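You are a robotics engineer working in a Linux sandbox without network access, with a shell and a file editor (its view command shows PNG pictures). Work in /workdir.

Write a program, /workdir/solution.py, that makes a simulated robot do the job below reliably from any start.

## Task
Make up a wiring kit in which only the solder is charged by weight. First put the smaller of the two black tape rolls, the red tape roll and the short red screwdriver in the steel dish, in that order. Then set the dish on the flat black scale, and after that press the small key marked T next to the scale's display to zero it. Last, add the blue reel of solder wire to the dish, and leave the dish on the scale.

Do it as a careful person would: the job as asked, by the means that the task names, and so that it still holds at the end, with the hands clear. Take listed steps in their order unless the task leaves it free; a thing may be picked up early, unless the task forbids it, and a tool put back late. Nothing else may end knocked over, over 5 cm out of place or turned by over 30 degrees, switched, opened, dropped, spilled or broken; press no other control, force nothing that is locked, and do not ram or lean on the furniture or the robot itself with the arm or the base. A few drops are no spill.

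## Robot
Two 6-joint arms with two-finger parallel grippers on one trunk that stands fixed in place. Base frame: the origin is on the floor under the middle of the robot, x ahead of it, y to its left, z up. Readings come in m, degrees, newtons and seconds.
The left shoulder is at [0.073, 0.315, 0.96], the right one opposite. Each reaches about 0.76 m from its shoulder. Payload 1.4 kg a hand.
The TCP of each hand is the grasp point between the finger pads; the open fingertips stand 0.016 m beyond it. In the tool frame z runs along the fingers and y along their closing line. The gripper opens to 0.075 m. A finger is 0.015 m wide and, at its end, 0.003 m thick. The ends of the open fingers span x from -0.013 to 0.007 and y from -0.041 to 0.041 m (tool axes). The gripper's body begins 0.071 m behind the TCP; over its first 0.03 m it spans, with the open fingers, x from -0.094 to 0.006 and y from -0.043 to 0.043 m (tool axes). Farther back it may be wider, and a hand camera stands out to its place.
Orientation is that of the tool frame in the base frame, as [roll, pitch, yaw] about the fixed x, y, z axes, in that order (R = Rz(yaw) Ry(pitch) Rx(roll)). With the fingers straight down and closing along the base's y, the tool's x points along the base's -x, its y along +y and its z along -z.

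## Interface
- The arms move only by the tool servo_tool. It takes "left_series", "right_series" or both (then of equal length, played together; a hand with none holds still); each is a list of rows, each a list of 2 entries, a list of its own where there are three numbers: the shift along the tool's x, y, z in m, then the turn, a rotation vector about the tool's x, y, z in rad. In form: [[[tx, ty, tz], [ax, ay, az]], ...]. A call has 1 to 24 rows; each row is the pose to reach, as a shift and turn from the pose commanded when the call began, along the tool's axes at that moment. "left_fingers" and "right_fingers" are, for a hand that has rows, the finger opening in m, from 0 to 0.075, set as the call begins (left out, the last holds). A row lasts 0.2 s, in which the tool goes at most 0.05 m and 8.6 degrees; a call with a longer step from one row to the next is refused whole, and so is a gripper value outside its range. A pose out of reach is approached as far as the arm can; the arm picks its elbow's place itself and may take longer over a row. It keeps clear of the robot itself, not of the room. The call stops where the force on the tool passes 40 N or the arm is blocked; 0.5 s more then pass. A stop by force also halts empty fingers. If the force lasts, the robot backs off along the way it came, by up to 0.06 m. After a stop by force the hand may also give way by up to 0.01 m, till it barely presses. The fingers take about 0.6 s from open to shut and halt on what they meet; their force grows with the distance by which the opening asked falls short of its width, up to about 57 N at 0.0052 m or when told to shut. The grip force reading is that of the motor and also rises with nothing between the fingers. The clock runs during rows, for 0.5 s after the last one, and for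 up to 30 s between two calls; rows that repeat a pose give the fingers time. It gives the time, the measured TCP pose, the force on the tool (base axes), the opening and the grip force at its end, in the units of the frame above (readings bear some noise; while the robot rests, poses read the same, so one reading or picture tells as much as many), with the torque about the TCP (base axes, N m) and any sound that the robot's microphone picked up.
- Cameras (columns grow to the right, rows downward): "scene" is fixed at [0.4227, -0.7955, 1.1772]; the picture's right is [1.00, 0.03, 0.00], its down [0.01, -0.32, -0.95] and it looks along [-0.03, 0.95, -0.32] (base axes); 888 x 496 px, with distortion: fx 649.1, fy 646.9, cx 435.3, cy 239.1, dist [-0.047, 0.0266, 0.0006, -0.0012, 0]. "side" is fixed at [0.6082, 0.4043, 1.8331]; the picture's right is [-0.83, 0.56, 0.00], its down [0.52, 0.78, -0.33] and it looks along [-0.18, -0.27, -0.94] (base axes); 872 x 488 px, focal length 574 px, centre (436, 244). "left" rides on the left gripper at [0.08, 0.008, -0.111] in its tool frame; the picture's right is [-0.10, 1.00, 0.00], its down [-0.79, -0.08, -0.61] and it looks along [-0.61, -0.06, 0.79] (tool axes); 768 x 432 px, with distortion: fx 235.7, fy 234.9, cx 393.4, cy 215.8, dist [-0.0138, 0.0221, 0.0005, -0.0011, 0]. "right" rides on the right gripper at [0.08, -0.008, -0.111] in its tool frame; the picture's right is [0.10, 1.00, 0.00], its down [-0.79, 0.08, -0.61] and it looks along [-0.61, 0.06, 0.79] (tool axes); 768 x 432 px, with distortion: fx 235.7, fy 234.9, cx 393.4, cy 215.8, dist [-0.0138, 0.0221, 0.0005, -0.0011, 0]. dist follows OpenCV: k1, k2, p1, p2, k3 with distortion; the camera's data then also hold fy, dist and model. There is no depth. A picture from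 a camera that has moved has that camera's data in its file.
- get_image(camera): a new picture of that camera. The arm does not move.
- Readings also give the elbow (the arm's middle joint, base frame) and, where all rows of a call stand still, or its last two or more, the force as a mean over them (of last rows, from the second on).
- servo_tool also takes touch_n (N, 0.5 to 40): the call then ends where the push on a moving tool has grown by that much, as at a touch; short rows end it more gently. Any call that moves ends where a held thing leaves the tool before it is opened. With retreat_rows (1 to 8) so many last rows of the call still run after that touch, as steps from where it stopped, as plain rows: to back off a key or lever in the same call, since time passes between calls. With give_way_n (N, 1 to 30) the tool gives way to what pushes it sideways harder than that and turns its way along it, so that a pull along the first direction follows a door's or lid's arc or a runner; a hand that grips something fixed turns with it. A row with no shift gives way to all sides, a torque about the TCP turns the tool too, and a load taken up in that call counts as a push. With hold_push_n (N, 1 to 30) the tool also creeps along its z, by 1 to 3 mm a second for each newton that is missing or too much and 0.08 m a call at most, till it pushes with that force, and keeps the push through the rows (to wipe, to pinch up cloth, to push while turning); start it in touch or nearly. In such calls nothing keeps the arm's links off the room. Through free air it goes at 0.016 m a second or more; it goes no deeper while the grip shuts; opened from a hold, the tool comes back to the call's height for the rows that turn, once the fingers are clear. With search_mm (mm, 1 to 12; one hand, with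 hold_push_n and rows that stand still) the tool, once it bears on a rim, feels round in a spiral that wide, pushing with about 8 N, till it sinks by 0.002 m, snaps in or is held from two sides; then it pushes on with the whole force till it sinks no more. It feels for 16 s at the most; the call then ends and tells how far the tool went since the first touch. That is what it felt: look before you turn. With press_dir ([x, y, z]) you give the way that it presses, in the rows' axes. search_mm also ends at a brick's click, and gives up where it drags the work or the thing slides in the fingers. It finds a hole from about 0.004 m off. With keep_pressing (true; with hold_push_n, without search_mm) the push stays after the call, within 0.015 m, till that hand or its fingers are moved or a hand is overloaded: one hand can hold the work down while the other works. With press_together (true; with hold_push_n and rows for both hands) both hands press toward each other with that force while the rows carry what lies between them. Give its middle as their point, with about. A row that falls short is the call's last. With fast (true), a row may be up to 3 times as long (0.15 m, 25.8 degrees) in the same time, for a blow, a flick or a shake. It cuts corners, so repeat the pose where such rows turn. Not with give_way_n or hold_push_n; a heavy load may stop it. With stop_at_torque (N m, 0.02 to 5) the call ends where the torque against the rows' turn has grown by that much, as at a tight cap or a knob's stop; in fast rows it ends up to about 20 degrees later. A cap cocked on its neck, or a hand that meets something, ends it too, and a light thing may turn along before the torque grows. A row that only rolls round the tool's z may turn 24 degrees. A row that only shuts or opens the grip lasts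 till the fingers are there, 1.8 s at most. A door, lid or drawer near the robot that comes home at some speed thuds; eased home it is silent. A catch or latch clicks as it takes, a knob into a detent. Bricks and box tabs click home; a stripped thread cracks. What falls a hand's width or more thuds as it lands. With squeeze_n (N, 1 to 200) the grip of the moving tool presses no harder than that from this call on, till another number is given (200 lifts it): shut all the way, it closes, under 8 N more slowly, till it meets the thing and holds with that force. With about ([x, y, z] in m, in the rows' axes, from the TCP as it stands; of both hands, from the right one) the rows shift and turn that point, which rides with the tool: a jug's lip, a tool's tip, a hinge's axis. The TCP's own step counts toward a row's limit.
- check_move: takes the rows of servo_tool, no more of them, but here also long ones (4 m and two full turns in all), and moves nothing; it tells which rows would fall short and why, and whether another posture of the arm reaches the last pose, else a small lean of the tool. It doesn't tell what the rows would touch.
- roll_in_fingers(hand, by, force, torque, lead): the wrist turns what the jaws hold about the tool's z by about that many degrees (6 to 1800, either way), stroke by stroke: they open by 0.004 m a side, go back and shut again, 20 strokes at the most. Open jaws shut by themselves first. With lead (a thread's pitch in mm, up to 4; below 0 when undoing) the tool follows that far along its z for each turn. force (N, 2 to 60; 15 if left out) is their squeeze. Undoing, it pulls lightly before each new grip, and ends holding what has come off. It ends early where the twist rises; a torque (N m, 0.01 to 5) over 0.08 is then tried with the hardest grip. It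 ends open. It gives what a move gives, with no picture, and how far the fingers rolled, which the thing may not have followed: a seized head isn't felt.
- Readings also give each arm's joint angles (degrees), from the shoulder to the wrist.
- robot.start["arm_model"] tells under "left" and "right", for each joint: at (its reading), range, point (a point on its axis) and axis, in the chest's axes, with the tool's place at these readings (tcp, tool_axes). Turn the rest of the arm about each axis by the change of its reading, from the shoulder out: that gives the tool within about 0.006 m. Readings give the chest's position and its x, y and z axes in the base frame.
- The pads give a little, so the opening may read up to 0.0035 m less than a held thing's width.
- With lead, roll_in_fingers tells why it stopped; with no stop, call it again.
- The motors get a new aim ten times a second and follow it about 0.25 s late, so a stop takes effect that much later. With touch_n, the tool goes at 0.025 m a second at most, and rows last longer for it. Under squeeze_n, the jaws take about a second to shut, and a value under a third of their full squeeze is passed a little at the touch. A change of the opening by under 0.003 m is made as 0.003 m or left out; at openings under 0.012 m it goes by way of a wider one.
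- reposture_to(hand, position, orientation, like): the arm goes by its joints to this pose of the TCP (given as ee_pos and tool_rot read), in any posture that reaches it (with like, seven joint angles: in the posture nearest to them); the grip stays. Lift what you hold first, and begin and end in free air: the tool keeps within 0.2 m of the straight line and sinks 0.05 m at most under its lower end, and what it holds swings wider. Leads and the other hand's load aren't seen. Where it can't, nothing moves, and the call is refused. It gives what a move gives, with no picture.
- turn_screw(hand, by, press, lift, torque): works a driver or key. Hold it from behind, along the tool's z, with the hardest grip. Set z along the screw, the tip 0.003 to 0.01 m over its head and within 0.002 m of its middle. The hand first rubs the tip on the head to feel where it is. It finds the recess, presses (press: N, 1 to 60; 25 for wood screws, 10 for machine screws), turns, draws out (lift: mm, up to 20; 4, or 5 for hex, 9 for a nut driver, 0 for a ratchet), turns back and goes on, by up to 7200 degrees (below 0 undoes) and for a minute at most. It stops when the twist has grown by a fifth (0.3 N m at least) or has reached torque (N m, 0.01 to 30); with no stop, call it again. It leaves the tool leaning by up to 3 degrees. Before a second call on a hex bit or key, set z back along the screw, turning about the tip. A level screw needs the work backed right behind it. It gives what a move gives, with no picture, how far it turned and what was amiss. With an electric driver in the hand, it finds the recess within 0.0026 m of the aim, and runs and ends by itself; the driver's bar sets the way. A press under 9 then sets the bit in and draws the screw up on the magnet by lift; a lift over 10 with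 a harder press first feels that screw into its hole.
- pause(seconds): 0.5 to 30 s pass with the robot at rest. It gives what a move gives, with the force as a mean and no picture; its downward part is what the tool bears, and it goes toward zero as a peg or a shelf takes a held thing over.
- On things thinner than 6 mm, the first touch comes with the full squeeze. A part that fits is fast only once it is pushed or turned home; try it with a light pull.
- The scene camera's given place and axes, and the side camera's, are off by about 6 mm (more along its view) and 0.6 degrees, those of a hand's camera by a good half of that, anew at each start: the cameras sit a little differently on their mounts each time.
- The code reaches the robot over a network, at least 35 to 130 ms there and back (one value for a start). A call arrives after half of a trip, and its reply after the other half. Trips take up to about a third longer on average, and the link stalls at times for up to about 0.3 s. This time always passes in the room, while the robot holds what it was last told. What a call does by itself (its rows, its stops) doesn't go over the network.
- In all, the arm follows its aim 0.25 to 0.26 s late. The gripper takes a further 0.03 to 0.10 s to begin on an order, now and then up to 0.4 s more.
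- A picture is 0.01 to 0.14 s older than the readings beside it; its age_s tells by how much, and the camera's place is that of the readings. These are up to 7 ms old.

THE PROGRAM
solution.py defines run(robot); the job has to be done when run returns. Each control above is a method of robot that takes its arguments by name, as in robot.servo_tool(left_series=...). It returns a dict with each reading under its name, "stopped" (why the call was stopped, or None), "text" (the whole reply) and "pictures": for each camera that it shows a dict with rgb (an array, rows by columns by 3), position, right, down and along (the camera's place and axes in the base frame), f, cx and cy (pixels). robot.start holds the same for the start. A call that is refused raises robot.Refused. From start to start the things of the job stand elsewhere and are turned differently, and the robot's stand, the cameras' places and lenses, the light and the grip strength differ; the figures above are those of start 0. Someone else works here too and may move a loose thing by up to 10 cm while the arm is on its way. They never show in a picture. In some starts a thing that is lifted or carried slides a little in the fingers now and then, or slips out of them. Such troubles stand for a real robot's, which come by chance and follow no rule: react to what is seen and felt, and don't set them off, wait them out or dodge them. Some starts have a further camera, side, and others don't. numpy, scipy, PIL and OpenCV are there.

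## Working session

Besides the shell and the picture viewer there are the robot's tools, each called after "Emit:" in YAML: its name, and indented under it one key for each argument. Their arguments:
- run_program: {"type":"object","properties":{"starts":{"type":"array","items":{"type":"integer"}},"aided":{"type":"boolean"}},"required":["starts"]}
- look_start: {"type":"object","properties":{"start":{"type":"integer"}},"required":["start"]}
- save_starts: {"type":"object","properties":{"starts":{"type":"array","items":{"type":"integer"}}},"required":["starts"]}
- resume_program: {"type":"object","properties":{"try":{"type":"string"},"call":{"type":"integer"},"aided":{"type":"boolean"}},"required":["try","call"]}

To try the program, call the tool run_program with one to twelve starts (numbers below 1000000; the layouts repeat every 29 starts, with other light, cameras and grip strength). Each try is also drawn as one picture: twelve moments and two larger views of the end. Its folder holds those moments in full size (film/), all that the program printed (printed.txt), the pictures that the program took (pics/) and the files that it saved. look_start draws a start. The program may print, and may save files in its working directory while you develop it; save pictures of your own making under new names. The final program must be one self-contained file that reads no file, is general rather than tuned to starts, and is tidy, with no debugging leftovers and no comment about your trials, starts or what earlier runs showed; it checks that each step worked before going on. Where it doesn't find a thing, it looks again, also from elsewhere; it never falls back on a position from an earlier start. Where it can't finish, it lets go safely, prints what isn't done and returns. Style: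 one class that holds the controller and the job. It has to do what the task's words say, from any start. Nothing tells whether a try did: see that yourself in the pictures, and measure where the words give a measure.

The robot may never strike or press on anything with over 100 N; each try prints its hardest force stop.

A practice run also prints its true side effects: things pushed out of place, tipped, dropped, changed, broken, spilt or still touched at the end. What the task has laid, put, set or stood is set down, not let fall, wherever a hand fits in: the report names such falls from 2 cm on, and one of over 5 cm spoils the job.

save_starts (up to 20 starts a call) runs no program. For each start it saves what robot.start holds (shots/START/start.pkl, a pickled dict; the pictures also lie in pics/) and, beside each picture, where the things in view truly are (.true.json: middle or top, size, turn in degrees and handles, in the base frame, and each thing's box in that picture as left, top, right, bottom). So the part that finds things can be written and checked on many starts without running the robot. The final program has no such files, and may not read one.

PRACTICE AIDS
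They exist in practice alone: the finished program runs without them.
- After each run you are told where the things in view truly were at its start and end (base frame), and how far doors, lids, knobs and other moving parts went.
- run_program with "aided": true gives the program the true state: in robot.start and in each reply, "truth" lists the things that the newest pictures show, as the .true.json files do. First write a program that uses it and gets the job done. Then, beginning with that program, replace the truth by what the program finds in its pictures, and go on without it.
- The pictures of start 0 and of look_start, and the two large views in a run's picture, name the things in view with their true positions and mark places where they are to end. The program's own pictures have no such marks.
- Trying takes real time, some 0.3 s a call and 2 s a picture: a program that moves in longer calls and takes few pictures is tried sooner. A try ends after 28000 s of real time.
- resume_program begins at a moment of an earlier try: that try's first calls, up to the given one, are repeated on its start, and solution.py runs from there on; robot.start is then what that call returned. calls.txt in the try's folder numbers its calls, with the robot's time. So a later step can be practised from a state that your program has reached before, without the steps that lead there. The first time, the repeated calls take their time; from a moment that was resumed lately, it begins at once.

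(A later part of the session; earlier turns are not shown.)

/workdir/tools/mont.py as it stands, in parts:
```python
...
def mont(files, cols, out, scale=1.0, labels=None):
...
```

Emit:
run_program:
  starts: [124,125,126,127,128,130]

```text
start 124: the program ran to its end; ended at 470 s after 239 calls; force stops 0; side effects: none; picture: runs/036_start124/film.png
truly, at the start (base frame, m): insulating tape middle [0.493, 0.258, 0.786], turned -90.0 degrees; steel parts dish middle [0.374, 0.277, 0.783], turned -92.0 degrees; insulating tape middle [0.502, 0.245, 0.768], turned -90.0 degrees; short screwdriver middle [0.682, 0.253, 0.77], turned -99.0 degrees; kitchen scale middle [0.407, -0.244, 0.769], turned -94.0 degrees; kitchen scale tare button middle [0.317, -0.293, 0.779], slid to -0.0 (shut 0.0, open 0.002); solder reel middle [0.454, -0.036, 0.783], turned -136.0 degrees; soldering iron middle [0.509, 0.145, 0.837], turned 28.0 degrees; handle rest middle [0.389, 0.08, 0.808], turned -152.0 degrees; slip-joint pliers middle [0.505, 0.122, 0.768], turned -155.0 degrees; slip-joint pliers handle middle [0.495, 0.096, 0.768], turned to 0.0 degrees (shut 0.0, open 28.0); tape scrap middle [0.547, 0.232, 0.766], turned -90.0 degrees; long-nose pliers handle middle [0.549, 0.298, 0.766], turned to -0.0 degrees (shut 0.0, open 28.0); long-nose pliers middle [0.568, 0.314, 0.766], turned -173.0 degrees; guitar string middle [0.451, 0.459, 0.767]; iron stand middle [0.594, 0.205, 0.807], turned -165.0 degrees
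truly, at the end (base frame, m): insulating tape middle [0.469, -0.251, 0.801], turned -41.0 degrees; steel parts dish middle [0.433, -0.237, 0.799], turned -99.0 degrees; insulating tape middle [0.429, -0.206, 0.8], turned -116.0 degrees; short screwdriver middle [0.447, -0.223, 0.817], turned -144.0 degrees; kitchen scale middle [0.407, -0.244, 0.769], turned -94.0 degrees; kitchen scale tare button middle [0.317, -0.293, 0.779], slid to -0.0 (shut 0.0, open 0.002); solder reel middle [0.412, -0.27, 0.815], turned -100.0 degrees; string offcut middle [0.414, 0.538, 0.763]; guitar string middle [0.452, 0.527, 0.777]; guitar string middle [0.451, 0.459, 0.767]; guitar string middle [0.493, 0.541, 0.776]; guitar neck middle [0.529, 0.51, 0.781], turned -33.0 degrees; guitar string middle [0.438, 0.703, 0.815]; guitar string middle [0.441, 0.707, 0.813]; guitar string middle [0.433, 0.716, 0.814]; long-nose pliers middle [0.568, 0.314, 0.766], turned -173.0 degrees
truly, parts that move: kitchen scale tare button slides from 0 (shut) to 2 (open) mm: -0 at the start, -0 to 2.1 on the way, -0 at the end; slip-joint pliers handle turns from 0 (shut) to 28 (open) degrees: 0 at the start, 0 to 0 on the way, 0 at the end; long-nose pliers handle turns from 0 (shut) to 28 (open) degrees: -0 at the start, -0 to -0 on the way, -0 at the end; sixth tuner key turns from 0 (shut) to 360 (open) degrees: -0 at the start, -0 to -0 on the way, -0 at the end; fifth tuner key turns from 0 (shut) to 360 (open) degrees: -0 at the start, -0 to -0 on the way, -0 at the end; fourth tuner key turns from 0 (shut) to 360 (open) degrees: -0 at the start, -0 to -0 on the way, -0 at the end
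The wiring kit is made up.

start 125: the program ran to its end; ended at 544 s after 275 calls; force stops 0; side effects: none; picture: runs/036_start125/film.png
truly, at the start (base frame, m): insulating tape middle [0.543, 0.208, 0.786], turned -90.0 degrees; steel parts dish middle [0.424, 0.227, 0.783], turned -92.0 degrees; insulating tape middle [0.552, 0.195, 0.768], turned -90.0 degrees; short screwdriver middle [0.732, 0.203, 0.77], turned -99.0 degrees; kitchen scale middle [0.476, -0.238, 0.769], turned 70.0 degrees; kitchen scale tare button middle [0.576, -0.216, 0.779], slid to -0.0 (shut 0.0, open 0.002); solder reel middle [0.467, -0.065, 0.783], turned -74.0 degrees; handle rest middle [0.439, 0.03, 0.808], turned -152.0 degrees; soldering iron middle [0.559, 0.095, 0.837], turned 28.0 degrees; guitar string middle [0.502, 0.477, 0.777]; guitar string middle [0.488, 0.653, 0.815]; guitar string middle [0.483, 0.666, 0.814]; guitar string middle [0.491, 0.657, 0.813]; guitar string middle [0.501, 0.409, 0.767]; guitar string middle [0.543, 0.491, 0.776]; slip-joint pliers handle middle [0.545, 0.046, 0.768], turned to 0.0 degrees (shut 0.0, open 28.0)
truly, at the end (base frame, m): insulating tape middle [0.489, -0.249, 0.801], turned -41.0 degrees; steel parts dish middle [0.457, -0.234, 0.799], turned -92.0 degrees; insulating tape middle [0.459, -0.206, 0.8], turned -101.0 degrees; short screwdriver middle [0.469, -0.231, 0.819], turned -150.0 degrees; kitchen scale middle [0.476, -0.238, 0.769], turned 70.0 degrees; kitchen scale tare button middle [0.576, -0.216, 0.779], slid to -0.0 (shut 0.0, open 0.002); solder reel middle [0.434, -0.267, 0.815], turned -121.0 degrees; string offcut middle [0.464, 0.488, 0.763]; guitar string middle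 [0.502, 0.477, 0.777]; guitar string middle [0.501, 0.409, 0.767]; guitar string middle [0.488, 0.653, 0.815]; guitar string middle [0.491, 0.657, 0.813]; guitar string middle [0.483, 0.666, 0.814]; guitar string middle [0.543, 0.491, 0.776]; guitar neck middle [0.579, 0.46, 0.781], turned -33.0 degrees
truly, parts that move: kitchen scale tare button slides from 0 (shut) to 2 (open) mm: -0 at the start, -0 to 2 on the way, -0 at the end; slip-joint pliers handle turns from 0 (shut) to 28 (open) degrees: 0 at the start, 0 to 0 on the way, 0 at the end; sixth tuner key turns from 0 (shut) to 360 (open) degrees: -0 at the start, -0 to -0 on the way, -0 at the end; fifth tuner key turns from 0 (shut) to 360 (open) degrees: -0 at the start, -0 to -0 on the way, -0 at the end; long-nose pliers handle turns from 0 (shut) to 28 (open) degrees: -0 at the start, -0 to -0 on the way, -0 at the end; fourth tuner key turns from 0 (shut) to 360 (open) degrees: -0 at the start, -0 to -0 on the way, -0 at the end; third tuner key turns from 0 (shut) to 360 (open) degrees: -0 at the start, -0 to -0 on the way, -0 at the end; second tuner key turns from 0 (shut) to 360 (open) degrees: -0 at the start, -0 to -0 on the way, -0 at the end
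Mishap: the dish is not seen at its place
The wiring kit is made up.

start 126: the program ran to its end; ended at 496 s after 282 calls; force stops 0; side effects: none; picture: runs/036_start126/film.png
truly, at the start (base frame, m): insulating tape middle [0.543, 0.308, 0.786], turned -90.0 degrees; steel parts dish middle [0.424, 0.327, 0.783], turned -92.0 degrees; insulating tape middle [0.552, 0.295, 0.768], turned -90.0 degrees; short screwdriver middle [0.732, 0.303, 0.77], turned -99.0 degrees; kitchen scale middle [0.485, -0.17, 0.769], turned -102.0 degrees; kitchen scale tare button middle [0.39, -0.207, 0.779], slid to -0.0 (shut 0.0, open 0.002); solder reel middle [0.51, 0.0, 0.783], turned -171.0 degrees; handle rest middle [0.439, 0.13, 0.808], turned -152.0 degrees; soldering iron middle [0.559, 0.195, 0.837], turned 28.0 degrees; guitar string middle [0.502, 0.577, 0.777]; guitar string middle [0.501, 0.509, 0.767]; slip-joint pliers handle middle [0.545, 0.146, 0.768], turned to 0.0 degrees (shut 0.0, open 28.0); slip-joint pliers middle [0.555, 0.172, 0.768], turned -155.0 degrees; guitar string middle [0.488, 0.753, 0.815]; guitar string middle [0.543, 0.591, 0.776]; guitar string middle [0.491, 0.757, 0.813]
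truly, at the end (base frame, m): insulating tape middle [0.508, -0.194, 0.801], turned -78.0 degrees; steel parts dish middle [0.491, -0.16, 0.799], turned -141.0 degrees; insulating tape middle [0.507, -0.138, 0.8], turned -148.0 degrees; short screwdriver middle [0.51, -0.165, 0.819], turned -167.0 degrees; kitchen scale middle [0.485, -0.17, 0.769], turned -102.0 degrees; kitchen scale tare button middle [0.39, -0.207, 0.779], slid to -0.0 (shut 0.0, open 0.002); solder reel middle [0.454, -0.174, 0.815], turned -139.0 degrees; guitar string middle [0.501, 0.509, 0.767]; guitar string middle [0.502, 0.577, 0.777]; guitar string middle [0.543, 0.591, 0.776]; guitar neck middle [0.579, 0.56, 0.781], turned -33.0 degrees; guitar string middle [0.488, 0.753, 0.815]; long-nose pliers middle [0.618, 0.364, 0.766], turned -173.0 degrees; handle rest middle [0.439, 0.13, 0.808], turned -152.0 degrees; soldering iron middle [0.564, 0.197, 0.836], turned 29.0 degrees; long-nose pliers handle middle [0.599, 0.348, 0.766], turned to -0.0 degrees (shut 0.0, open 28.0)
truly, parts that move: kitchen scale tare button slides from 0 (shut) to 2 (open) mm: -0 at the start, -0 to 2 on the way, -0 at the end; slip-joint pliers handle turns from 0 (shut) to 28 (open) degrees: 0 at the start, 0 to 0 on the way, 0 at the end; long-nose pliers handle turns from 0 (shut) to 28 (open) degrees: -0 at the start, -0 to -0 on the way, -0 at the end; sixth tuner key turns from 0 (shut) to 360 (open) degrees: -0 at the start, -0 to -0 on the way, -0 at the end; fifth tuner key turns from 0 (shut) to 360 (open) degrees: -0 at the start, -0 to -0 on the way, -0 at the end; third tuner key turns from 0 (shut) to 360 (open) degrees: -0 at the start, -0 to -0 on the way, -0 at the end; second tuner key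 turns from 0 (shut) to 360 (open) degrees: -0 at the start, -0 to -0 on the way, -0 at the end; fourth tuner key turns from 0 (shut) to 360 (open) degrees: -0 at the start, -0 to -0 on the way, -0 at the end
Mishap: the dish is not seen at its place
The wiring kit is made up.

start 127: the program ran to its end; ended at 454 s after 253 calls; force stops 0; side effects: none; picture: runs/036_start127/film.png
truly, at the start (base frame, m): insulating tape middle [0.543, 0.258, 0.786], turned -90.0 degrees; steel parts dish middle [0.424, 0.277, 0.783], turned -92.0 degrees; insulating tape middle [0.552, 0.245, 0.768], turned -90.0 degrees; short screwdriver middle [0.732, 0.253, 0.77], turned -99.0 degrees; kitchen scale middle [0.523, -0.199, 0.769], turned 6.0 degrees; kitchen scale tare button middle [0.586, -0.279, 0.779], slid to -0.0 (shut 0.0, open 0.002); solder reel middle [0.429, -0.013, 0.783], turned -78.0 degrees; handle rest middle [0.439, 0.08, 0.808], turned -152.0 degrees; soldering iron middle [0.559, 0.145, 0.837], turned 28.0 degrees; string offcut middle [0.464, 0.538, 0.763]; guitar string middle [0.502, 0.527, 0.777]; guitar string middle [0.501, 0.459, 0.767]; slip-joint pliers handle middle [0.545, 0.096, 0.768], turned to 0.0 degrees (shut 0.0, open 28.0); slip-joint pliers middle [0.555, 0.122, 0.768], turned -155.0 degrees; guitar string middle [0.488, 0.703, 0.815]; guitar string middle [0.491, 0.707, 0.813]
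truly, at the end (base frame, m): insulating tape middle [0.554, -0.189, 0.801], turned -51.0 degrees; steel parts dish middle [0.522, -0.175, 0.799], turned -92.0 degrees; insulating tape middle [0.522, -0.145, 0.8], turned -121.0 degrees; short screwdriver middle [0.542, -0.165, 0.819], turned -131.0 degrees; kitchen scale middle [0.523, -0.199, 0.769], turned 6.0 degrees; kitchen scale tare button middle [0.586, -0.279, 0.779], slid to -0.0 (shut 0.0, open 0.002); solder reel middle [0.497, -0.203, 0.815], turned -104.0 degrees; string offcut middle [0.464, 0.538, 0.763]; guitar string middle [0.502, 0.527, 0.777]; guitar string middle [0.501, 0.459, 0.767]; guitar string middle [0.543, 0.541, 0.776]; guitar neck middle [0.579, 0.51, 0.781], turned -33.0 degrees; long-nose pliers middle [0.618, 0.314, 0.766], turned -173.0 degrees
truly, parts that move: kitchen scale tare button slides from 0 (shut) to 2 (open) mm: -0 at the start, -0 to 2 on the way, -0 at the end; slip-joint pliers handle turns from 0 (shut) to 28 (open) degrees: 0 at the start, 0 to 0 on the way, 0 at the end; sixth tuner key turns from 0 (shut) to 360 (open) degrees: -0 at the start, -0 to -0 on the way, -0 at the end; long-nose pliers handle turns from 0 (shut) to 28 (open) degrees: -0 at the start, -0 to -0 on the way, -0 at the end; fifth tuner key turns from 0 (shut) to 360 (open) degrees: -0 at the start, -0 to -0 on the way, -0 at the end
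The wiring kit is made up.

start 128: the program ran to its end; ended at 484 s after 277 calls; force stops 0; side effects: none; picture: runs/036_start128/film.png
truly, at the start (base frame, m): insulating tape middle [0.543, 0.258, 0.786], turned -90.0 degrees; steel parts dish middle [0.424, 0.277, 0.783], turned -92.0 degrees; insulating tape middle [0.552, 0.245, 0.768], turned -90.0 degrees; short screwdriver middle [0.732, 0.253, 0.77], turned -99.0 degrees; kitchen scale middle [0.461, -0.2, 0.769], turned -56.0 degrees; kitchen scale tare button middle [0.42, -0.294, 0.779], slid to -0.0 (shut 0.0, open 0.002); solder reel middle [0.5, -0.011, 0.783], turned -102.0 degrees; handle rest middle [0.439, 0.08, 0.808], turned -152.0 degrees; string offcut middle [0.464, 0.538, 0.763]; guitar string middle [0.502, 0.527, 0.777]; guitar string middle [0.501, 0.459, 0.767]; soldering iron middle [0.559, 0.145, 0.837], turned 28.0 degrees; guitar string middle [0.488, 0.703, 0.815]; guitar string middle [0.491, 0.707, 0.813]; guitar string middle [0.483, 0.716, 0.814]; guitar string middle [0.543, 0.541, 0.776]
truly, at the end (base frame, m): insulating tape middle [0.476, -0.218, 0.801], turned -76.0 degrees; steel parts dish middle [0.46, -0.184, 0.799], turned -135.0 degrees; insulating tape middle [0.483, -0.161, 0.8], turned -164.0 degrees; short screwdriver middle [0.482, -0.189, 0.819], turned -175.0 degrees; kitchen scale middle [0.461, -0.2, 0.769], turned -56.0 degrees; kitchen scale tare button middle [0.42, -0.294, 0.779], slid to -0.0 (shut 0.0, open 0.002); solder reel middle [0.422, -0.195, 0.815], turned -145.0 degrees; string offcut middle [0.464, 0.538, 0.763]; guitar string middle [0.502, 0.527, 0.777]; guitar string middle [0.501, 0.459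, 0.767]; guitar string middle [0.488, 0.703, 0.815]; guitar string middle [0.543, 0.541, 0.776]; guitar string middle [0.491, 0.707, 0.813]; guitar string middle [0.483, 0.716, 0.814]; guitar neck middle [0.579, 0.51, 0.781], turned -33.0 degrees; bass knob middle [0.531, 0.714, 0.815], turned to 0.0 degrees (shut 0.0, open 290.0)
truly, parts that move: kitchen scale tare button slides from 0 (shut) to 2 (open) mm: -0 at the start, -0 to 2 on the way, -0 at the end; sixth tuner key turns from 0 (shut) to 360 (open) degrees: -0 at the start, -0 to -0 on the way, -0 at the end; long-nose pliers handle turns from 0 (shut) to 28 (open) degrees: -0 at the start, -0 to -0 on the way, -0 at the end; fifth tuner key turns from 0 (shut) to 360 (open) degrees: -0 at the start, -0 to -0 on the way, -0 at the end; slip-joint pliers handle turns from 0 (shut) to 28 (open) degrees: 0 at the start, 0 to 0 on the way, 0 at the end; bass knob turns from 0 (shut) to 290 (open) degrees: 0 at the start, 0 to 0 on the way, 0 at the end
The wiring kit is made up.

start 130: the program ran to its end; ended at 459 s after 240 calls; force stops 0; side effects: none; picture: runs/036_start130/film.png
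truly, at the start (base frame, m): insulating tape middle [0.543, 0.258, 0.786], turned -90.0 degrees; steel parts dish middle [0.424, 0.277, 0.783], turned -92.0 degrees; insulating tape middle [0.552, 0.245, 0.768], turned -90.0 degrees; short screwdriver middle [0.732, 0.253, 0.77], turned -99.0 degrees; kitchen scale middle [0.498, -0.192, 0.769], turned 113.0 degrees; kitchen scale tare button middle [0.556, -0.108, 0.779], slid to -0.0 (shut 0.0, open 0.002); solder reel middle [0.525, -0.018, 0.783], turned -86.0 degrees; handle rest middle [0.439, 0.08, 0.808], turned -152.0 degrees; soldering iron middle [0.559, 0.145, 0.837], turned 28.0 degrees; slip-joint pliers middle [0.555, 0.122, 0.768], turned -155.0 degrees; slip-joint pliers handle middle [0.545, 0.096, 0.768], turned to 0.0 degrees (shut 0.0, open 28.0); guitar string middle [0.501, 0.459, 0.767]; tape scrap middle [0.597, 0.232, 0.766], turned -90.0 degrees; long-nose pliers handle middle [0.599, 0.298, 0.766], turned to -0.0 degrees (shut 0.0, open 28.0); long-nose pliers middle [0.618, 0.314, 0.766], turned -173.0 degrees; guitar string middle [0.502, 0.527, 0.777]
truly, at the end (base frame, m): insulating tape middle [0.53, -0.209, 0.801], turned -40.0 degrees; steel parts dish middle [0.494, -0.197, 0.799], turned -92.0 degrees; insulating tape middle [0.489, -0.165, 0.8], turned -36.0 degrees; short screwdriver middle [0.511, -0.181, 0.819], turned -125.0 degrees; kitchen scale middle [0.498, -0.192, 0.769], turned 113.0 degrees; kitchen scale tare button middle [0.556, -0.108, 0.779], slid to -0.0 (shut 0.0, open 0.002); solder reel middle [0.475, -0.228, 0.815], turned -88.0 degrees; guitar string middle [0.501, 0.459, 0.767]; guitar string middle [0.502, 0.527, 0.777]; guitar string middle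 [0.543, 0.541, 0.776]; guitar neck middle [0.579, 0.51, 0.781], turned -33.0 degrees; long-nose pliers middle [0.617, 0.315, 0.766], turned -176.0 degrees; long-nose pliers handle middle [0.598, 0.301, 0.766], turned to -0.0 degrees (shut 0.0, open 28.0); large screwdriver middle [0.691, 0.398, 0.773], turned -65.0 degrees
truly, parts that move: kitchen scale tare button slides from 0 (shut) to 2 (open) mm: -0 at the start, -0 to 2 on the way, -0 at the end; slip-joint pliers handle turns from 0 (shut) to 28 (open) degrees: 0 at the start, 0 to 0 on the way, 0 at the end; long-nose pliers handle turns from 0 (shut) to 28 (open) degrees: -0 at the start, -0 to -0 on the way, -0 at the end; sixth tuner key turns from 0 (shut) to 360 (open) degrees: -0 at the start, -0 to -0 on the way, -0 at the end; fifth tuner key turns from 0 (shut) to 360 (open) degrees: -0 at the start, -0 to -0 on the way, -0 at the end; second tuner key turns from 0 (shut) to 360 (open) degrees: -0 at the start, -0 to -0 on the way, -0 at the end; fourth tuner key turns from 0 (shut) to 360 (open) degrees: -0 at the start, -0 to -0 on the way, -0 at the end; third tuner key turns from 0 (shut) to 360 (open) degrees: -0 at the start, -0 to -0 on the way, -0 at the end
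The wiring kit is made up.
```

```bash
cd /workdir; ls runs/036_start124 runs/036_start124/film; ls runs/036_start124/pics | tail -8; python3 -c "
import cv2; print(cv2.imread('/workdir/runs/036_start124/film.png').shape)"
```

```text
runs/036_start124:
calls.txt
film
film.png
pics
printed.txt
solution.py

runs/036_start124/film:
00_0s.png
01_18s.png
02_43s.png
03_61s.png
04_119s.png
05_143s.png
06_181s.png
07_217s.png
08_269s.png
09_319s.png
10_407s.png
11_470s.png
247_right.json
247_right.png
262_right.json
262_right.png
272_right.json
272_right.png
274_right.json
274_right.png
(1000, 1280, 3)
```

View /workdir/runs/036_start124/film.png

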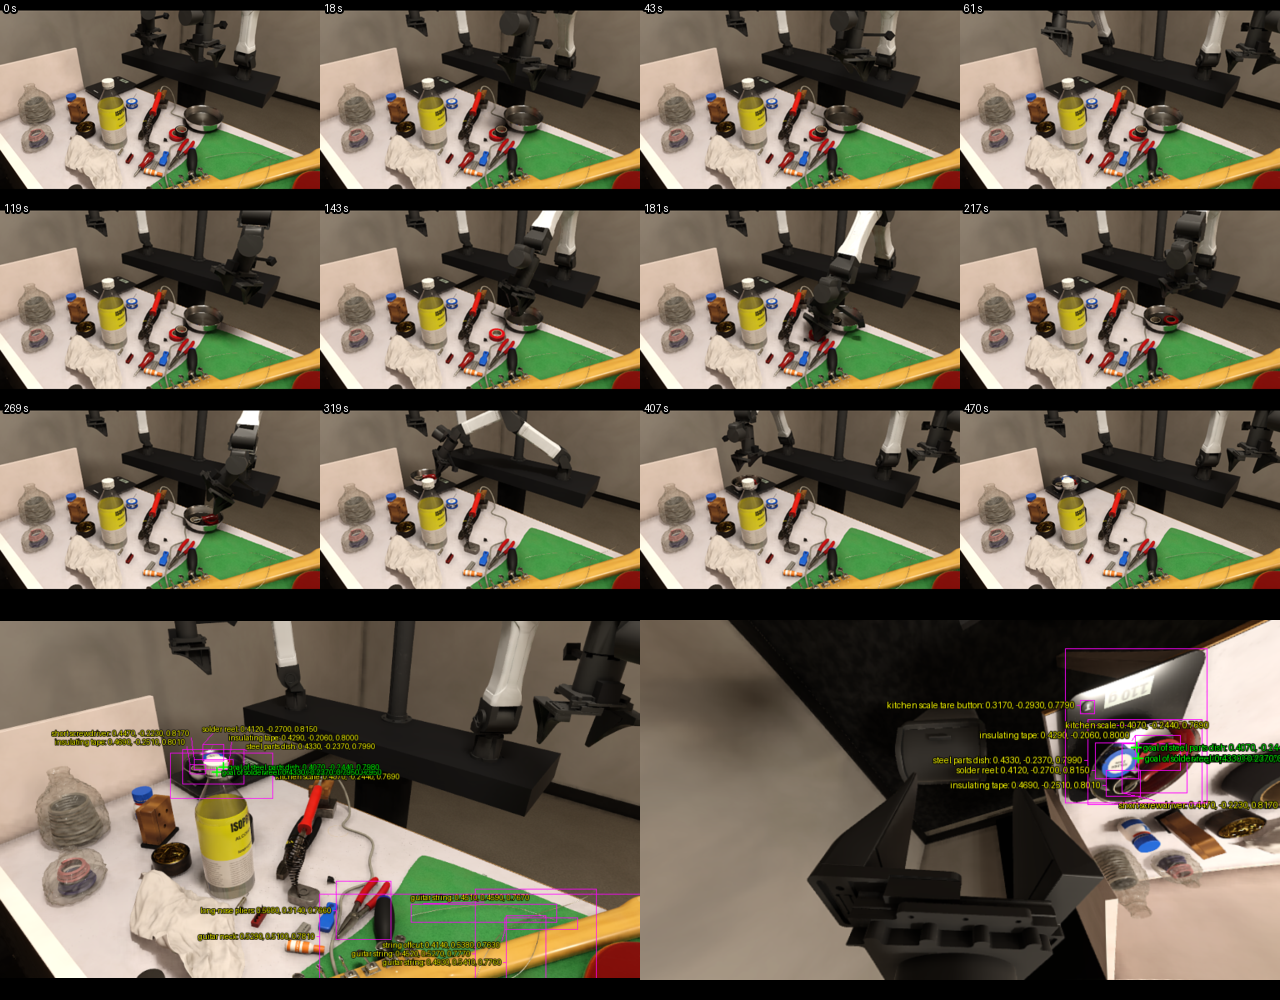

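```bash
cd /workdir && cat > tools/endpure.py <<'EOF'
import sys,glob,cv2,numpy as np
sys.path.insert(0,'/workdir/tools'); from mont import mont
# the last two pictures that each try took
ims=[];names=[]
for run in sorted(glob.glob(f'/workdir/runs/{sys.argv[1]}_*')):
    if len(sys.argv)>2 and run.split('start')[1] not in sys.argv[2:]: continue
    F=sorted(glob.glob(run+'/pics/*.png'),key=lambda f:int(f.split('/')[-1].split('_')[0]))[-2:]
    for f in F: ims.append(cv2.imread(f)[:300,130:640]); names.append(run.split('start')[1])
mont(ims,4,'/workdir/view/a.png',0.75,names)
EOF
python3 tools/endpure.py 036
```

```text
(no output)
```

View /workdir/view/a.png

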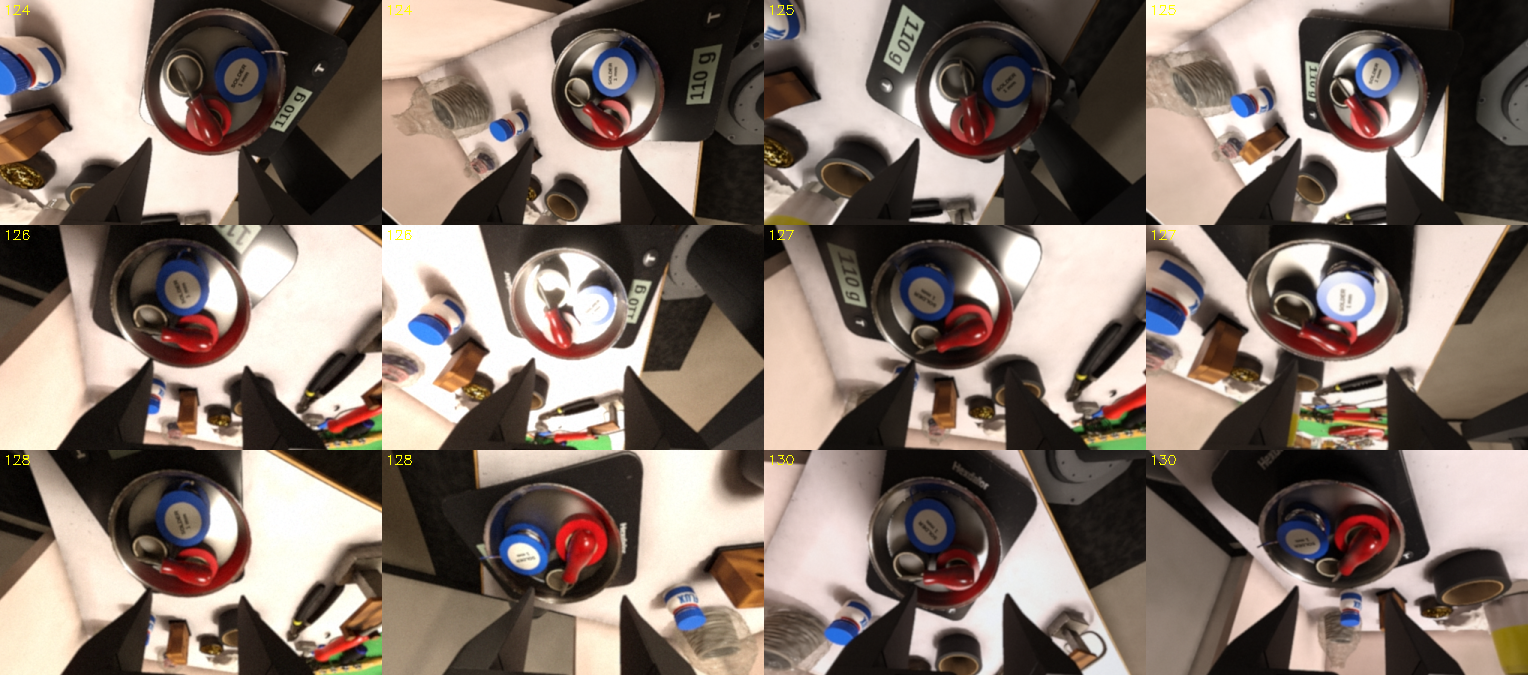

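```bash
cd /workdir && python3 - <<'EOF'
import sys,glob,cv2
sys.path.insert(0,'tools'); from mont import mont
ims=[];names=[]
for s in(128,130):
    run=f'runs/036_start{s}'
    ims.append(cv2.imread(run+'/film.png')[620:980,640:1280]); names.append(f'{s} end')
    F=sorted(glob.glob(run+'/pics/*.png'),key=lambda f:int(f.split('/')[-1].split('_')[0]))
    ims.append(cv2.resize(cv2.imread(F[-7]),(640,360))); names.append(f'{s} after press')
mont(ims,2,'view/a.png',0.9,names)
EOF
```

```text
(no output)
```

View /workdir/view/a.png

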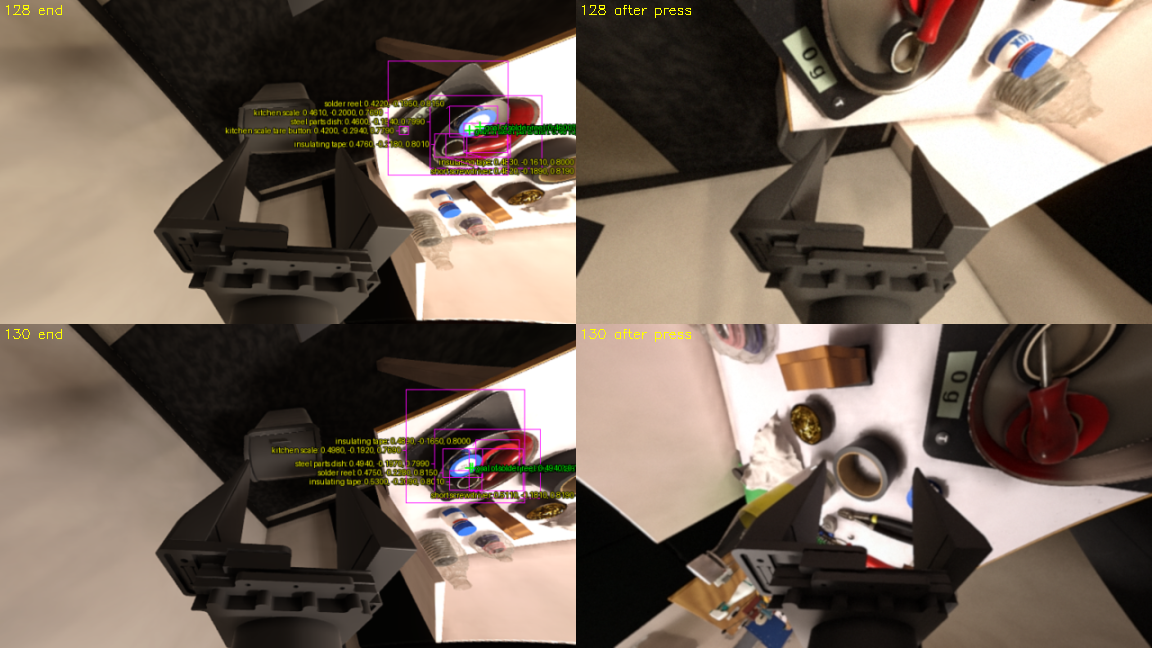

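Emit:
run_program:
  starts: [131,132,133,134,135,136]

```text
start 131: the program ran to its end; ended at 500 s after 280 calls; force stops 1, the hardest at 40 N; side effects: none; picture: runs/037_start131/film.png
truly, at the start (base frame, m): insulating tape middle [0.493, 0.308, 0.786], turned -90.0 degrees; steel parts dish middle [0.374, 0.327, 0.783], turned -92.0 degrees; insulating tape middle [0.502, 0.295, 0.768], turned -90.0 degrees; short screwdriver middle [0.682, 0.303, 0.77], turned -99.0 degrees; kitchen scale middle [0.451, -0.158, 0.769], turned 76.0 degrees; kitchen scale tare button middle [0.548, -0.126, 0.779], slid to -0.0 (shut 0.0, open 0.002); solder reel middle [0.415, 0.007, 0.783], turned 62.0 degrees; handle rest middle [0.389, 0.13, 0.808], turned -152.0 degrees; soldering iron middle [0.509, 0.195, 0.837], turned 28.0 degrees; slip-joint pliers middle [0.505, 0.172, 0.768], turned -155.0 degrees; slip-joint pliers handle middle [0.495, 0.146, 0.768], turned to 0.0 degrees (shut 0.0, open 28.0); tape scrap middle [0.547, 0.282, 0.766], turned -90.0 degrees; cloth tape middle [0.579, 0.046, 0.784], turned -90.0 degrees; long-nose pliers handle middle [0.549, 0.348, 0.766], turned to -0.0 degrees (shut 0.0, open 28.0); long-nose pliers middle [0.568, 0.364, 0.766], turned -173.0 degrees; guitar string middle [0.451, 0.509, 0.767]
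truly, at the end (base frame, m): insulating tape middle [0.451, -0.175, 0.801], turned -162.0 degrees; steel parts dish middle [0.427, -0.156, 0.799], turned -132.0 degrees; insulating tape middle [0.434, -0.125, 0.8], turned 113.0 degrees; short screwdriver middle [0.447, -0.149, 0.819], turned -145.0 degrees; kitchen scale middle [0.451, -0.158, 0.769], turned 76.0 degrees; kitchen scale tare button middle [0.548, -0.126, 0.779], slid to -0.0 (shut 0.0, open 0.002); solder reel middle [0.4, -0.17, 0.815], turned 52.0 degrees; guitar string middle [0.451, 0.509, 0.767]; guitar string middle [0.452, 0.577, 0.777]; guitar string middle [0.493, 0.591, 0.776]; guitar neck middle [0.529, 0.56, 0.781], turned -33.0 degrees; guitar string middle [0.438, 0.753, 0.815]; guitar string middle [0.441, 0.757, 0.813]; long-nose pliers middle [0.568, 0.364, 0.766], turned -173.0 degrees; guitar string middle [0.433, 0.766, 0.814]; long-nose pliers handle middle [0.549, 0.348, 0.766], turned to -0.0 degrees (shut 0.0, open 28.0)
truly, parts that move: kitchen scale tare button slides from 0 (shut) to 2 (open) mm: -0 at the start, -0 to 2 on the way, -0 at the end; slip-joint pliers handle turns from 0 (shut) to 28 (open) degrees: 0 at the start, 0 to 0 on the way, 0 at the end; long-nose pliers handle turns from 0 (shut) to 28 (open) degrees: -0 at the start, -0 to -0 on the way, -0 at the end; sixth tuner key turns from 0 (shut) to 360 (open) degrees: -0 at the start, -0 to -0 on the way, -0 at the end; fifth tuner key turns from 0 (shut) to 360 (open) degrees: -0 at the start, -0 to -0 on the way, -0 at the end; fourth tuner key turns from 0 (shut) to 360 (open) degrees: -0 at the start, -0 to -0 on the way, -0 at the end
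Mishap: the reel is not seen at its place
The wiring kit is made up.

start 132: the program ran to its end; ended at 508 s after 269 calls; force stops 0; side effects: none; picture: runs/037_start132/film.png
truly, at the start (base frame, m): insulating tape middle [0.543, 0.308, 0.786], turned -90.0 degrees; steel parts dish middle [0.424, 0.327, 0.783], turned -92.0 degrees; insulating tape middle [0.552, 0.295, 0.768], turned -90.0 degrees; short screwdriver middle [0.732, 0.303, 0.77], turned -99.0 degrees; kitchen scale middle [0.496, -0.192, 0.769], turned 109.0 degrees; kitchen scale tare button middle [0.559, -0.112, 0.779], slid to -0.0 (shut 0.0, open 0.002); solder reel middle [0.469, 0.032, 0.783], turned -19.0 degrees; handle rest middle [0.439, 0.13, 0.808], turned -152.0 degrees; string offcut middle [0.464, 0.588, 0.763]; soldering iron middle [0.559, 0.195, 0.837], turned 28.0 degrees; guitar string middle [0.501, 0.509, 0.767]; guitar string middle [0.502, 0.577, 0.777]; slip-joint pliers handle middle [0.545, 0.146, 0.768], turned to 0.0 degrees (shut 0.0, open 28.0); slip-joint pliers middle [0.555, 0.172, 0.768], turned -155.0 degrees; guitar string middle [0.543, 0.591, 0.776]; guitar string middle [0.488, 0.753, 0.815]
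truly, at the end (base frame, m): insulating tape middle [0.479, -0.237, 0.801], turned 169.0 degrees; steel parts dish middle [0.472, -0.202, 0.799], turned -139.0 degrees; insulating tape middle [0.499, -0.184, 0.8], turned -161.0 degrees; short screwdriver middle [0.492, -0.21, 0.819], turned 166.0 degrees; kitchen scale middle [0.496, -0.192, 0.769], turned 109.0 degrees; kitchen scale tare button middle [0.559, -0.112, 0.779], slid to -0.0 (shut 0.0, open 0.002); solder reel middle [0.44, -0.214, 0.815], turned -56.0 degrees; guitar string middle [0.501, 0.509, 0.767]; guitar string middle [0.502, 0.577, 0.777]; guitar string middle [0.543, 0.591, 0.776]; guitar neck middle [0.579, 0.56, 0.781], turned -33.0 degrees; guitar string middle [0.488, 0.753, 0.815]; guitar string middle [0.491, 0.757, 0.813]; soldering iron middle [0.564, 0.196, 0.836], turned 29.0 degrees; handle rest middle [0.439, 0.13, 0.808], turned -152.0 degrees; long-nose pliers middle [0.618, 0.364, 0.766], turned -173.0 degrees
truly, parts that move: kitchen scale tare button slides from 0 (shut) to 2 (open) mm: -0 at the start, -0 to 2 on the way, -0 at the end; slip-joint pliers handle turns from 0 (shut) to 28 (open) degrees: 0 at the start, 0 to 0 on the way, 0 at the end; long-nose pliers handle turns from 0 (shut) to 28 (open) degrees: -0 at the start, -0 to -0 on the way, -0 at the end; sixth tuner key turns from 0 (shut) to 360 (open) degrees: -0 at the start, -0 to -0 on the way, -0 at the end; fifth tuner key turns from 0 (shut) to 360 (open) degrees: -0 at the start, -0 to -0 on the way, -0 at the end; fourth tuner key turns from 0 (shut) to 360 (open) degrees: -0 at the start, -0 to -0 on the way, -0 at the end; first tuner key turns from 0 (shut) to 360 (open) degrees: -0 at the start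, -0 to -0 on the way, -0 at the end
Mishap: the reel meets something on its way down
The wiring kit is made up.

start 133: the program ran to its end; ended at 508 s after 265 calls; force stops 0; side effects: none; picture: runs/037_start133/film.png
truly, at the start (base frame, m): insulating tape middle [0.543, 0.258, 0.786], turned -90.0 degrees; steel parts dish middle [0.424, 0.277, 0.783], turned -92.0 degrees; insulating tape middle [0.552, 0.245, 0.768], turned -90.0 degrees; short screwdriver middle [0.732, 0.253, 0.77], turned -99.0 degrees; kitchen scale middle [0.467, -0.239, 0.769], turned -68.0 degrees; kitchen scale tare button middle [0.408, -0.323, 0.779], slid to -0.0 (shut 0.0, open 0.002); solder reel middle [0.396, -0.017, 0.783], turned -120.0 degrees; handle rest middle [0.439, 0.08, 0.808], turned -152.0 degrees; soldering iron middle [0.559, 0.145, 0.837], turned 28.0 degrees; slip-joint pliers middle [0.555, 0.122, 0.768], turned -155.0 degrees; slip-joint pliers handle middle [0.545, 0.096, 0.768], turned to 0.0 degrees (shut 0.0, open 28.0); tape scrap middle [0.597, 0.232, 0.766], turned -90.0 degrees; guitar string middle [0.501, 0.459, 0.767]; long-nose pliers handle middle [0.599, 0.298, 0.766], turned to -0.0 degrees (shut 0.0, open 28.0); long-nose pliers middle [0.618, 0.314, 0.766], turned -173.0 degrees; guitar string middle [0.502, 0.527, 0.777]
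truly, at the end (base frame, m): insulating tape middle [0.5, -0.239, 0.801], turned -29.0 degrees; steel parts dish middle [0.465, -0.227, 0.799], turned -91.0 degrees; insulating tape middle [0.468, -0.196, 0.8], turned -88.0 degrees; short screwdriver middle [0.485, -0.219, 0.819], turned -139.0 degrees; kitchen scale middle [0.467, -0.239, 0.769], turned -68.0 degrees; kitchen scale tare button middle [0.408, -0.322, 0.779], slid to -0.0 (shut 0.0, open 0.002); solder reel middle [0.442, -0.259, 0.815], turned -101.0 degrees; guitar string middle [0.502, 0.527, 0.777]; guitar string middle [0.501, 0.459, 0.767]; guitar string middle [0.543, 0.541, 0.776]; guitar neck middle [0.579, 0.51, 0.781], turned -33.0 degrees; guitar string middle [0.488, 0.703, 0.815]; guitar string middle [0.491, 0.707, 0.813]; guitar string middle [0.483, 0.716, 0.814]; long-nose pliers middle [0.618, 0.314, 0.766], turned -174.0 degrees; long-nose pliers handle middle [0.598, 0.298, 0.766], turned to -0.0 degrees (shut 0.0, open 28.0)
truly, parts that move: kitchen scale tare button slides from 0 (shut) to 2 (open) mm: -0 at the start, -0 to 2 on the way, -0 at the end; slip-joint pliers handle turns from 0 (shut) to 28 (open) degrees: 0 at the start, 0 to 0 on the way, 0 at the end; long-nose pliers handle turns from 0 (shut) to 28 (open) degrees: -0 at the start, -0 to -0 on the way, -0 at the end; sixth tuner key turns from 0 (shut) to 360 (open) degrees: -0 at the start, -0 to -0 on the way, 0 at the end; fifth tuner key turns from 0 (shut) to 360 (open) degrees: -0 at the start, -0 to -0 on the way, -0 at the end
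Mishap: the fingers meet something on the way to the reel
The wiring kit is made up.

start 134: the program ran to its end; ended at 494 s after 272 calls; force stops 0; side effects: none; picture: runs/037_start134/film.png
truly, at the start (base frame, m): insulating tape middle [0.543, 0.208, 0.786], turned -90.0 degrees; steel parts dish middle [0.424, 0.227, 0.783], turned -92.0 degrees; insulating tape middle [0.552, 0.195, 0.768], turned -90.0 degrees; short screwdriver middle [0.732, 0.203, 0.77], turned -99.0 degrees; kitchen scale middle [0.458, -0.309, 0.769], turned -167.0 degrees; kitchen scale tare button middle [0.385, -0.237, 0.779], slid to -0.0 (shut 0.0, open 0.002); solder reel middle [0.516, -0.104, 0.783], turned 126.0 degrees; handle rest middle [0.439, 0.03, 0.808], turned -152.0 degrees; guitar string middle [0.502, 0.477, 0.777]; soldering iron middle [0.559, 0.095, 0.837], turned 28.0 degrees; guitar string middle [0.488, 0.653, 0.815]; guitar string middle [0.501, 0.409, 0.767]; guitar string middle [0.491, 0.657, 0.813]; guitar string middle [0.483, 0.666, 0.814]; guitar string middle [0.543, 0.491, 0.776]; slip-joint pliers handle middle [0.545, 0.046, 0.768], turned to 0.0 degrees (shut 0.0, open 28.0)
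truly, at the end (base frame, m): insulating tape middle [0.49, -0.338, 0.801], turned -152.0 degrees; steel parts dish middle [0.459, -0.323, 0.799], turned -92.0 degrees; insulating tape middle [0.461, -0.294, 0.8], turned -132.0 degrees; short screwdriver middle [0.47, -0.321, 0.819], turned -154.0 degrees; kitchen scale middle [0.458, -0.309, 0.769], turned -167.0 degrees; kitchen scale tare button middle [0.385, -0.237, 0.779], slid to -0.0 (shut 0.0, open 0.002); solder reel middle [0.436, -0.355, 0.815], turned -107.0 degrees; guitar string middle [0.502, 0.477, 0.777]; guitar string middle [0.501, 0.409, 0.767]; guitar string middle [0.488, 0.653, 0.815]; guitar string middle [0.491, 0.657, 0.813]; guitar string middle [0.543, 0.491, 0.776]; guitar neck middle [0.579, 0.46, 0.781], turned -33.0 degrees
truly, parts that move: kitchen scale tare button slides from 0 (shut) to 2 (open) mm: -0 at the start, -0 to 2 on the way, -0 at the end; slip-joint pliers handle turns from 0 (shut) to 28 (open) degrees: 0 at the start, 0 to 0 on the way, 0 at the end; sixth tuner key turns from 0 (shut) to 360 (open) degrees: -0 at the start, -0 to -0 on the way, -0 at the end; fifth tuner key turns from 0 (shut) to 360 (open) degrees: -0 at the start, -0 to -0 on the way, -0 at the end; long-nose pliers handle turns from 0 (shut) to 28 (open) degrees: -0 at the start, -0 to -0 on the way, -0 at the end; fourth tuner key turns from 0 (shut) to 360 (open) degrees: -0 at the start, -0 to -0 on the way, -0 at the end; third tuner key turns from 0 (shut) to 360 (open) degrees: -0 at the start, -0 to -0 on the way, -0 at the end; second tuner key turns from 0 (shut) to 360 (open) degrees: -0 at the start, -0 to -0 on the way, -0 at the end
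The wiring kit is made up.

start 135: the program ran to its end; ended at 505 s after 264 calls; force stops 0; side effects: none; picture: runs/037_start135/film.png
truly, at the start (base frame, m): insulating tape middle [0.543, 0.308, 0.786], turned -90.0 degrees; steel parts dish middle [0.424, 0.327, 0.783], turned -92.0 degrees; insulating tape middle [0.552, 0.295, 0.768], turned -90.0 degrees; short screwdriver middle [0.732, 0.303, 0.77], turned -99.0 degrees; kitchen scale middle [0.497, -0.173, 0.769], turned -13.0 degrees; kitchen scale tare button middle [0.532, -0.269, 0.779], slid to -0.0 (shut 0.0, open 0.002); solder reel middle [0.421, 0.031, 0.783], turned 155.0 degrees; handle rest middle [0.439, 0.13, 0.808], turned -152.0 degrees; soldering iron middle [0.559, 0.195, 0.837], turned 28.0 degrees; guitar string middle [0.501, 0.509, 0.767]; guitar string middle [0.502, 0.577, 0.777]; slip-joint pliers handle middle [0.545, 0.146, 0.768], turned to 0.0 degrees (shut 0.0, open 28.0); slip-joint pliers middle [0.555, 0.172, 0.768], turned -155.0 degrees; guitar string middle [0.543, 0.591, 0.776]; guitar string middle [0.488, 0.753, 0.815]; guitar neck middle [0.579, 0.56, 0.781], turned -33.0 degrees
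truly, at the end (base frame, m): insulating tape middle [0.534, -0.171, 0.801], turned -21.0 degrees; steel parts dish middle [0.499, -0.159, 0.799], turned -93.0 degrees; insulating tape middle [0.491, -0.127, 0.8], turned 59.0 degrees; short screwdriver middle [0.51, -0.144, 0.817], turned -132.0 degrees; kitchen scale middle [0.497, -0.173, 0.769], turned -13.0 degrees; kitchen scale tare button middle [0.532, -0.269, 0.779], slid to -0.0 (shut 0.0, open 0.002); solder reel middle [0.48, -0.194, 0.815], turned -89.0 degrees; guitar string middle [0.501, 0.509, 0.767]; guitar string middle [0.502, 0.577, 0.777]; guitar string middle [0.543, 0.591, 0.776]; guitar neck middle [0.579, 0.56, 0.781], turned -33.0 degrees; guitar string middle [0.488, 0.753, 0.815]; guitar string middle [0.483, 0.766, 0.814]; long-nose pliers middle [0.618, 0.364, 0.766], turned -173.0 degrees; soldering iron middle [0.564, 0.197, 0.836], turned 29.0 degrees; long-nose pliers handle middle [0.599, 0.348, 0.766], turned to -0.0 degrees (shut 0.0, open 28.0)
truly, parts that move: kitchen scale tare button slides from 0 (shut) to 2 (open) mm: -0 at the start, -0 to 1.5 on the way, -0 at the end; slip-joint pliers handle turns from 0 (shut) to 28 (open) degrees: 0 at the start, 0 to 0 on the way, 0 at the end; long-nose pliers handle turns from 0 (shut) to 28 (open) degrees: -0 at the start, -0 to -0 on the way, -0 at the end; sixth tuner key turns from 0 (shut) to 360 (open) degrees: -0 at the start, -0 to -0 on the way, -0 at the end; fifth tuner key turns from 0 (shut) to 360 (open) degrees: -0 at the start, -0 to -0 on the way, -0 at the end; fourth tuner key turns from 0 (shut) to 360 (open) degrees: -0 at the start, -0 to -0 on the way, -0 at the end; second tuner key turns from 0 (shut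) to 360 (open) degrees: -0 at the start, -0 to -0 on the way, -0 at the end
The wiring kit is made up.

start 136: the program ran to its end; ended at 469 s after 255 calls; force stops 0; side effects: none; picture: runs/037_start136/film.png
truly, at the start (base frame, m): insulating tape middle [0.543, 0.258, 0.786], turned -90.0 degrees; steel parts dish middle [0.424, 0.277, 0.783], turned -92.0 degrees; insulating tape middle [0.552, 0.245, 0.768], turned -90.0 degrees; short screwdriver middle [0.732, 0.253, 0.77], turned -99.0 degrees; kitchen scale middle [0.476, -0.197, 0.769], turned -100.0 degrees; kitchen scale tare button middle [0.382, -0.236, 0.779], slid to -0.0 (shut 0.0, open 0.002); solder reel middle [0.457, -0.038, 0.783], turned -178.0 degrees; handle rest middle [0.439, 0.08, 0.808], turned -152.0 degrees; guitar string middle [0.502, 0.527, 0.777]; guitar string middle [0.501, 0.459, 0.767]; soldering iron middle [0.559, 0.145, 0.837], turned 28.0 degrees; guitar string middle [0.488, 0.703, 0.815]; guitar string middle [0.49, 0.707, 0.813]; guitar string middle [0.483, 0.716, 0.814]; guitar string middle [0.543, 0.541, 0.776]; guitar neck middle [0.579, 0.51, 0.781], turned -33.0 degrees
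truly, at the end (base frame, m): insulating tape middle [0.498, -0.214, 0.801], turned -82.0 degrees; steel parts dish middle [0.476, -0.184, 0.799], turned -123.0 degrees; insulating tape middle [0.493, -0.163, 0.8], turned -147.0 degrees; short screwdriver middle [0.493, -0.191, 0.82], turned -172.0 degrees; kitchen scale middle [0.476, -0.197, 0.769], turned -100.0 degrees; kitchen scale tare button middle [0.382, -0.236, 0.779], slid to -0.0 (shut 0.0, open 0.002); solder reel middle [0.441, -0.201, 0.815], turned -166.0 degrees; guitar string middle [0.502, 0.527, 0.777]; guitar string middle [0.501, 0.459, 0.767]; guitar string middle [0.543, 0.541, 0.776]; guitar string middle [0.488, 0.703, 0.815]; guitar neck middle [0.579, 0.51, 0.781], turned -33.0 degrees; guitar string middle [0.49, 0.707, 0.813]; guitar string middle [0.483, 0.716, 0.814]; long-nose pliers middle [0.618, 0.314, 0.766], turned -174.0 degrees
truly, parts that move: kitchen scale tare button slides from 0 (shut) to 2 (open) mm: -0 at the start, -0 to 2 on the way, -0 at the end; long-nose pliers handle turns from 0 (shut) to 28 (open) degrees: -0 at the start, -0 to -0 on the way, -0 at the end; sixth tuner key turns from 0 (shut) to 360 (open) degrees: -0 at the start, -0 to -0 on the way, -0 at the end; fifth tuner key turns from 0 (shut) to 360 (open) degrees: -0 at the start, -0 to -0 on the way, -0 at the end; slip-joint pliers handle turns from 0 (shut) to 28 (open) degrees: 0 at the start, 0 to 0 on the way, 0 at the end; fourth tuner key turns from 0 (shut) to 360 (open) degrees: -0 at the start, -0 to -0 on the way, -0 at the end; second tuner key turns from 0 (shut) to 360 (open) degrees: -0 at the start, -0 to -0 on the way, -0 at the end
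The wiring kit is made up.
```

```bash
cd /workdir; grep -v "servo_tool$\|get_image$" runs/037_start13[123]/calls.txt | head; python3 tools/endpure.py 037; for s in 131 132 133; do echo $s; grep -n get_image runs/037_start$s/calls.txt | tail -14 | awk -F: '{printf "%s; ", $2}' | sed 's/ get_image//g'; echo; done
```

```text
131
173 314.1 s; 196 349.8 s; 198 354.9 s; 202 363.0 s; 221 386.9 s; 223 391.3 s; 225 396.3 s; 229 404.2 s; 237 424.3 s; 239 428.6 s; 245 444.9 s; 265 469.7 s; 276 485.0 s; 278 490.0 s; 
132
172 322.2 s; 190 353.8 s; 193 364.6 s; 199 382.9 s; 212 401.4 s; 214 406.8 s; 216 412.8 s; 221 422.0 s; 241 447.9 s; 248 458.2 s; 250 463.6 s; 254 473.9 s; 264 488.9 s; 267 500.1 s; 
133
176 337.1 s; 188 366.9 s; 190 371.6 s; 195 387.7 s; 207 404.4 s; 209 409.6 s; 211 416.7 s; 215 424.5 s; 226 439.4 s; 228 445.6 s; 232 452.3 s; 249 476.9 s; 261 493.4 s; 263 498.2 s; 
```

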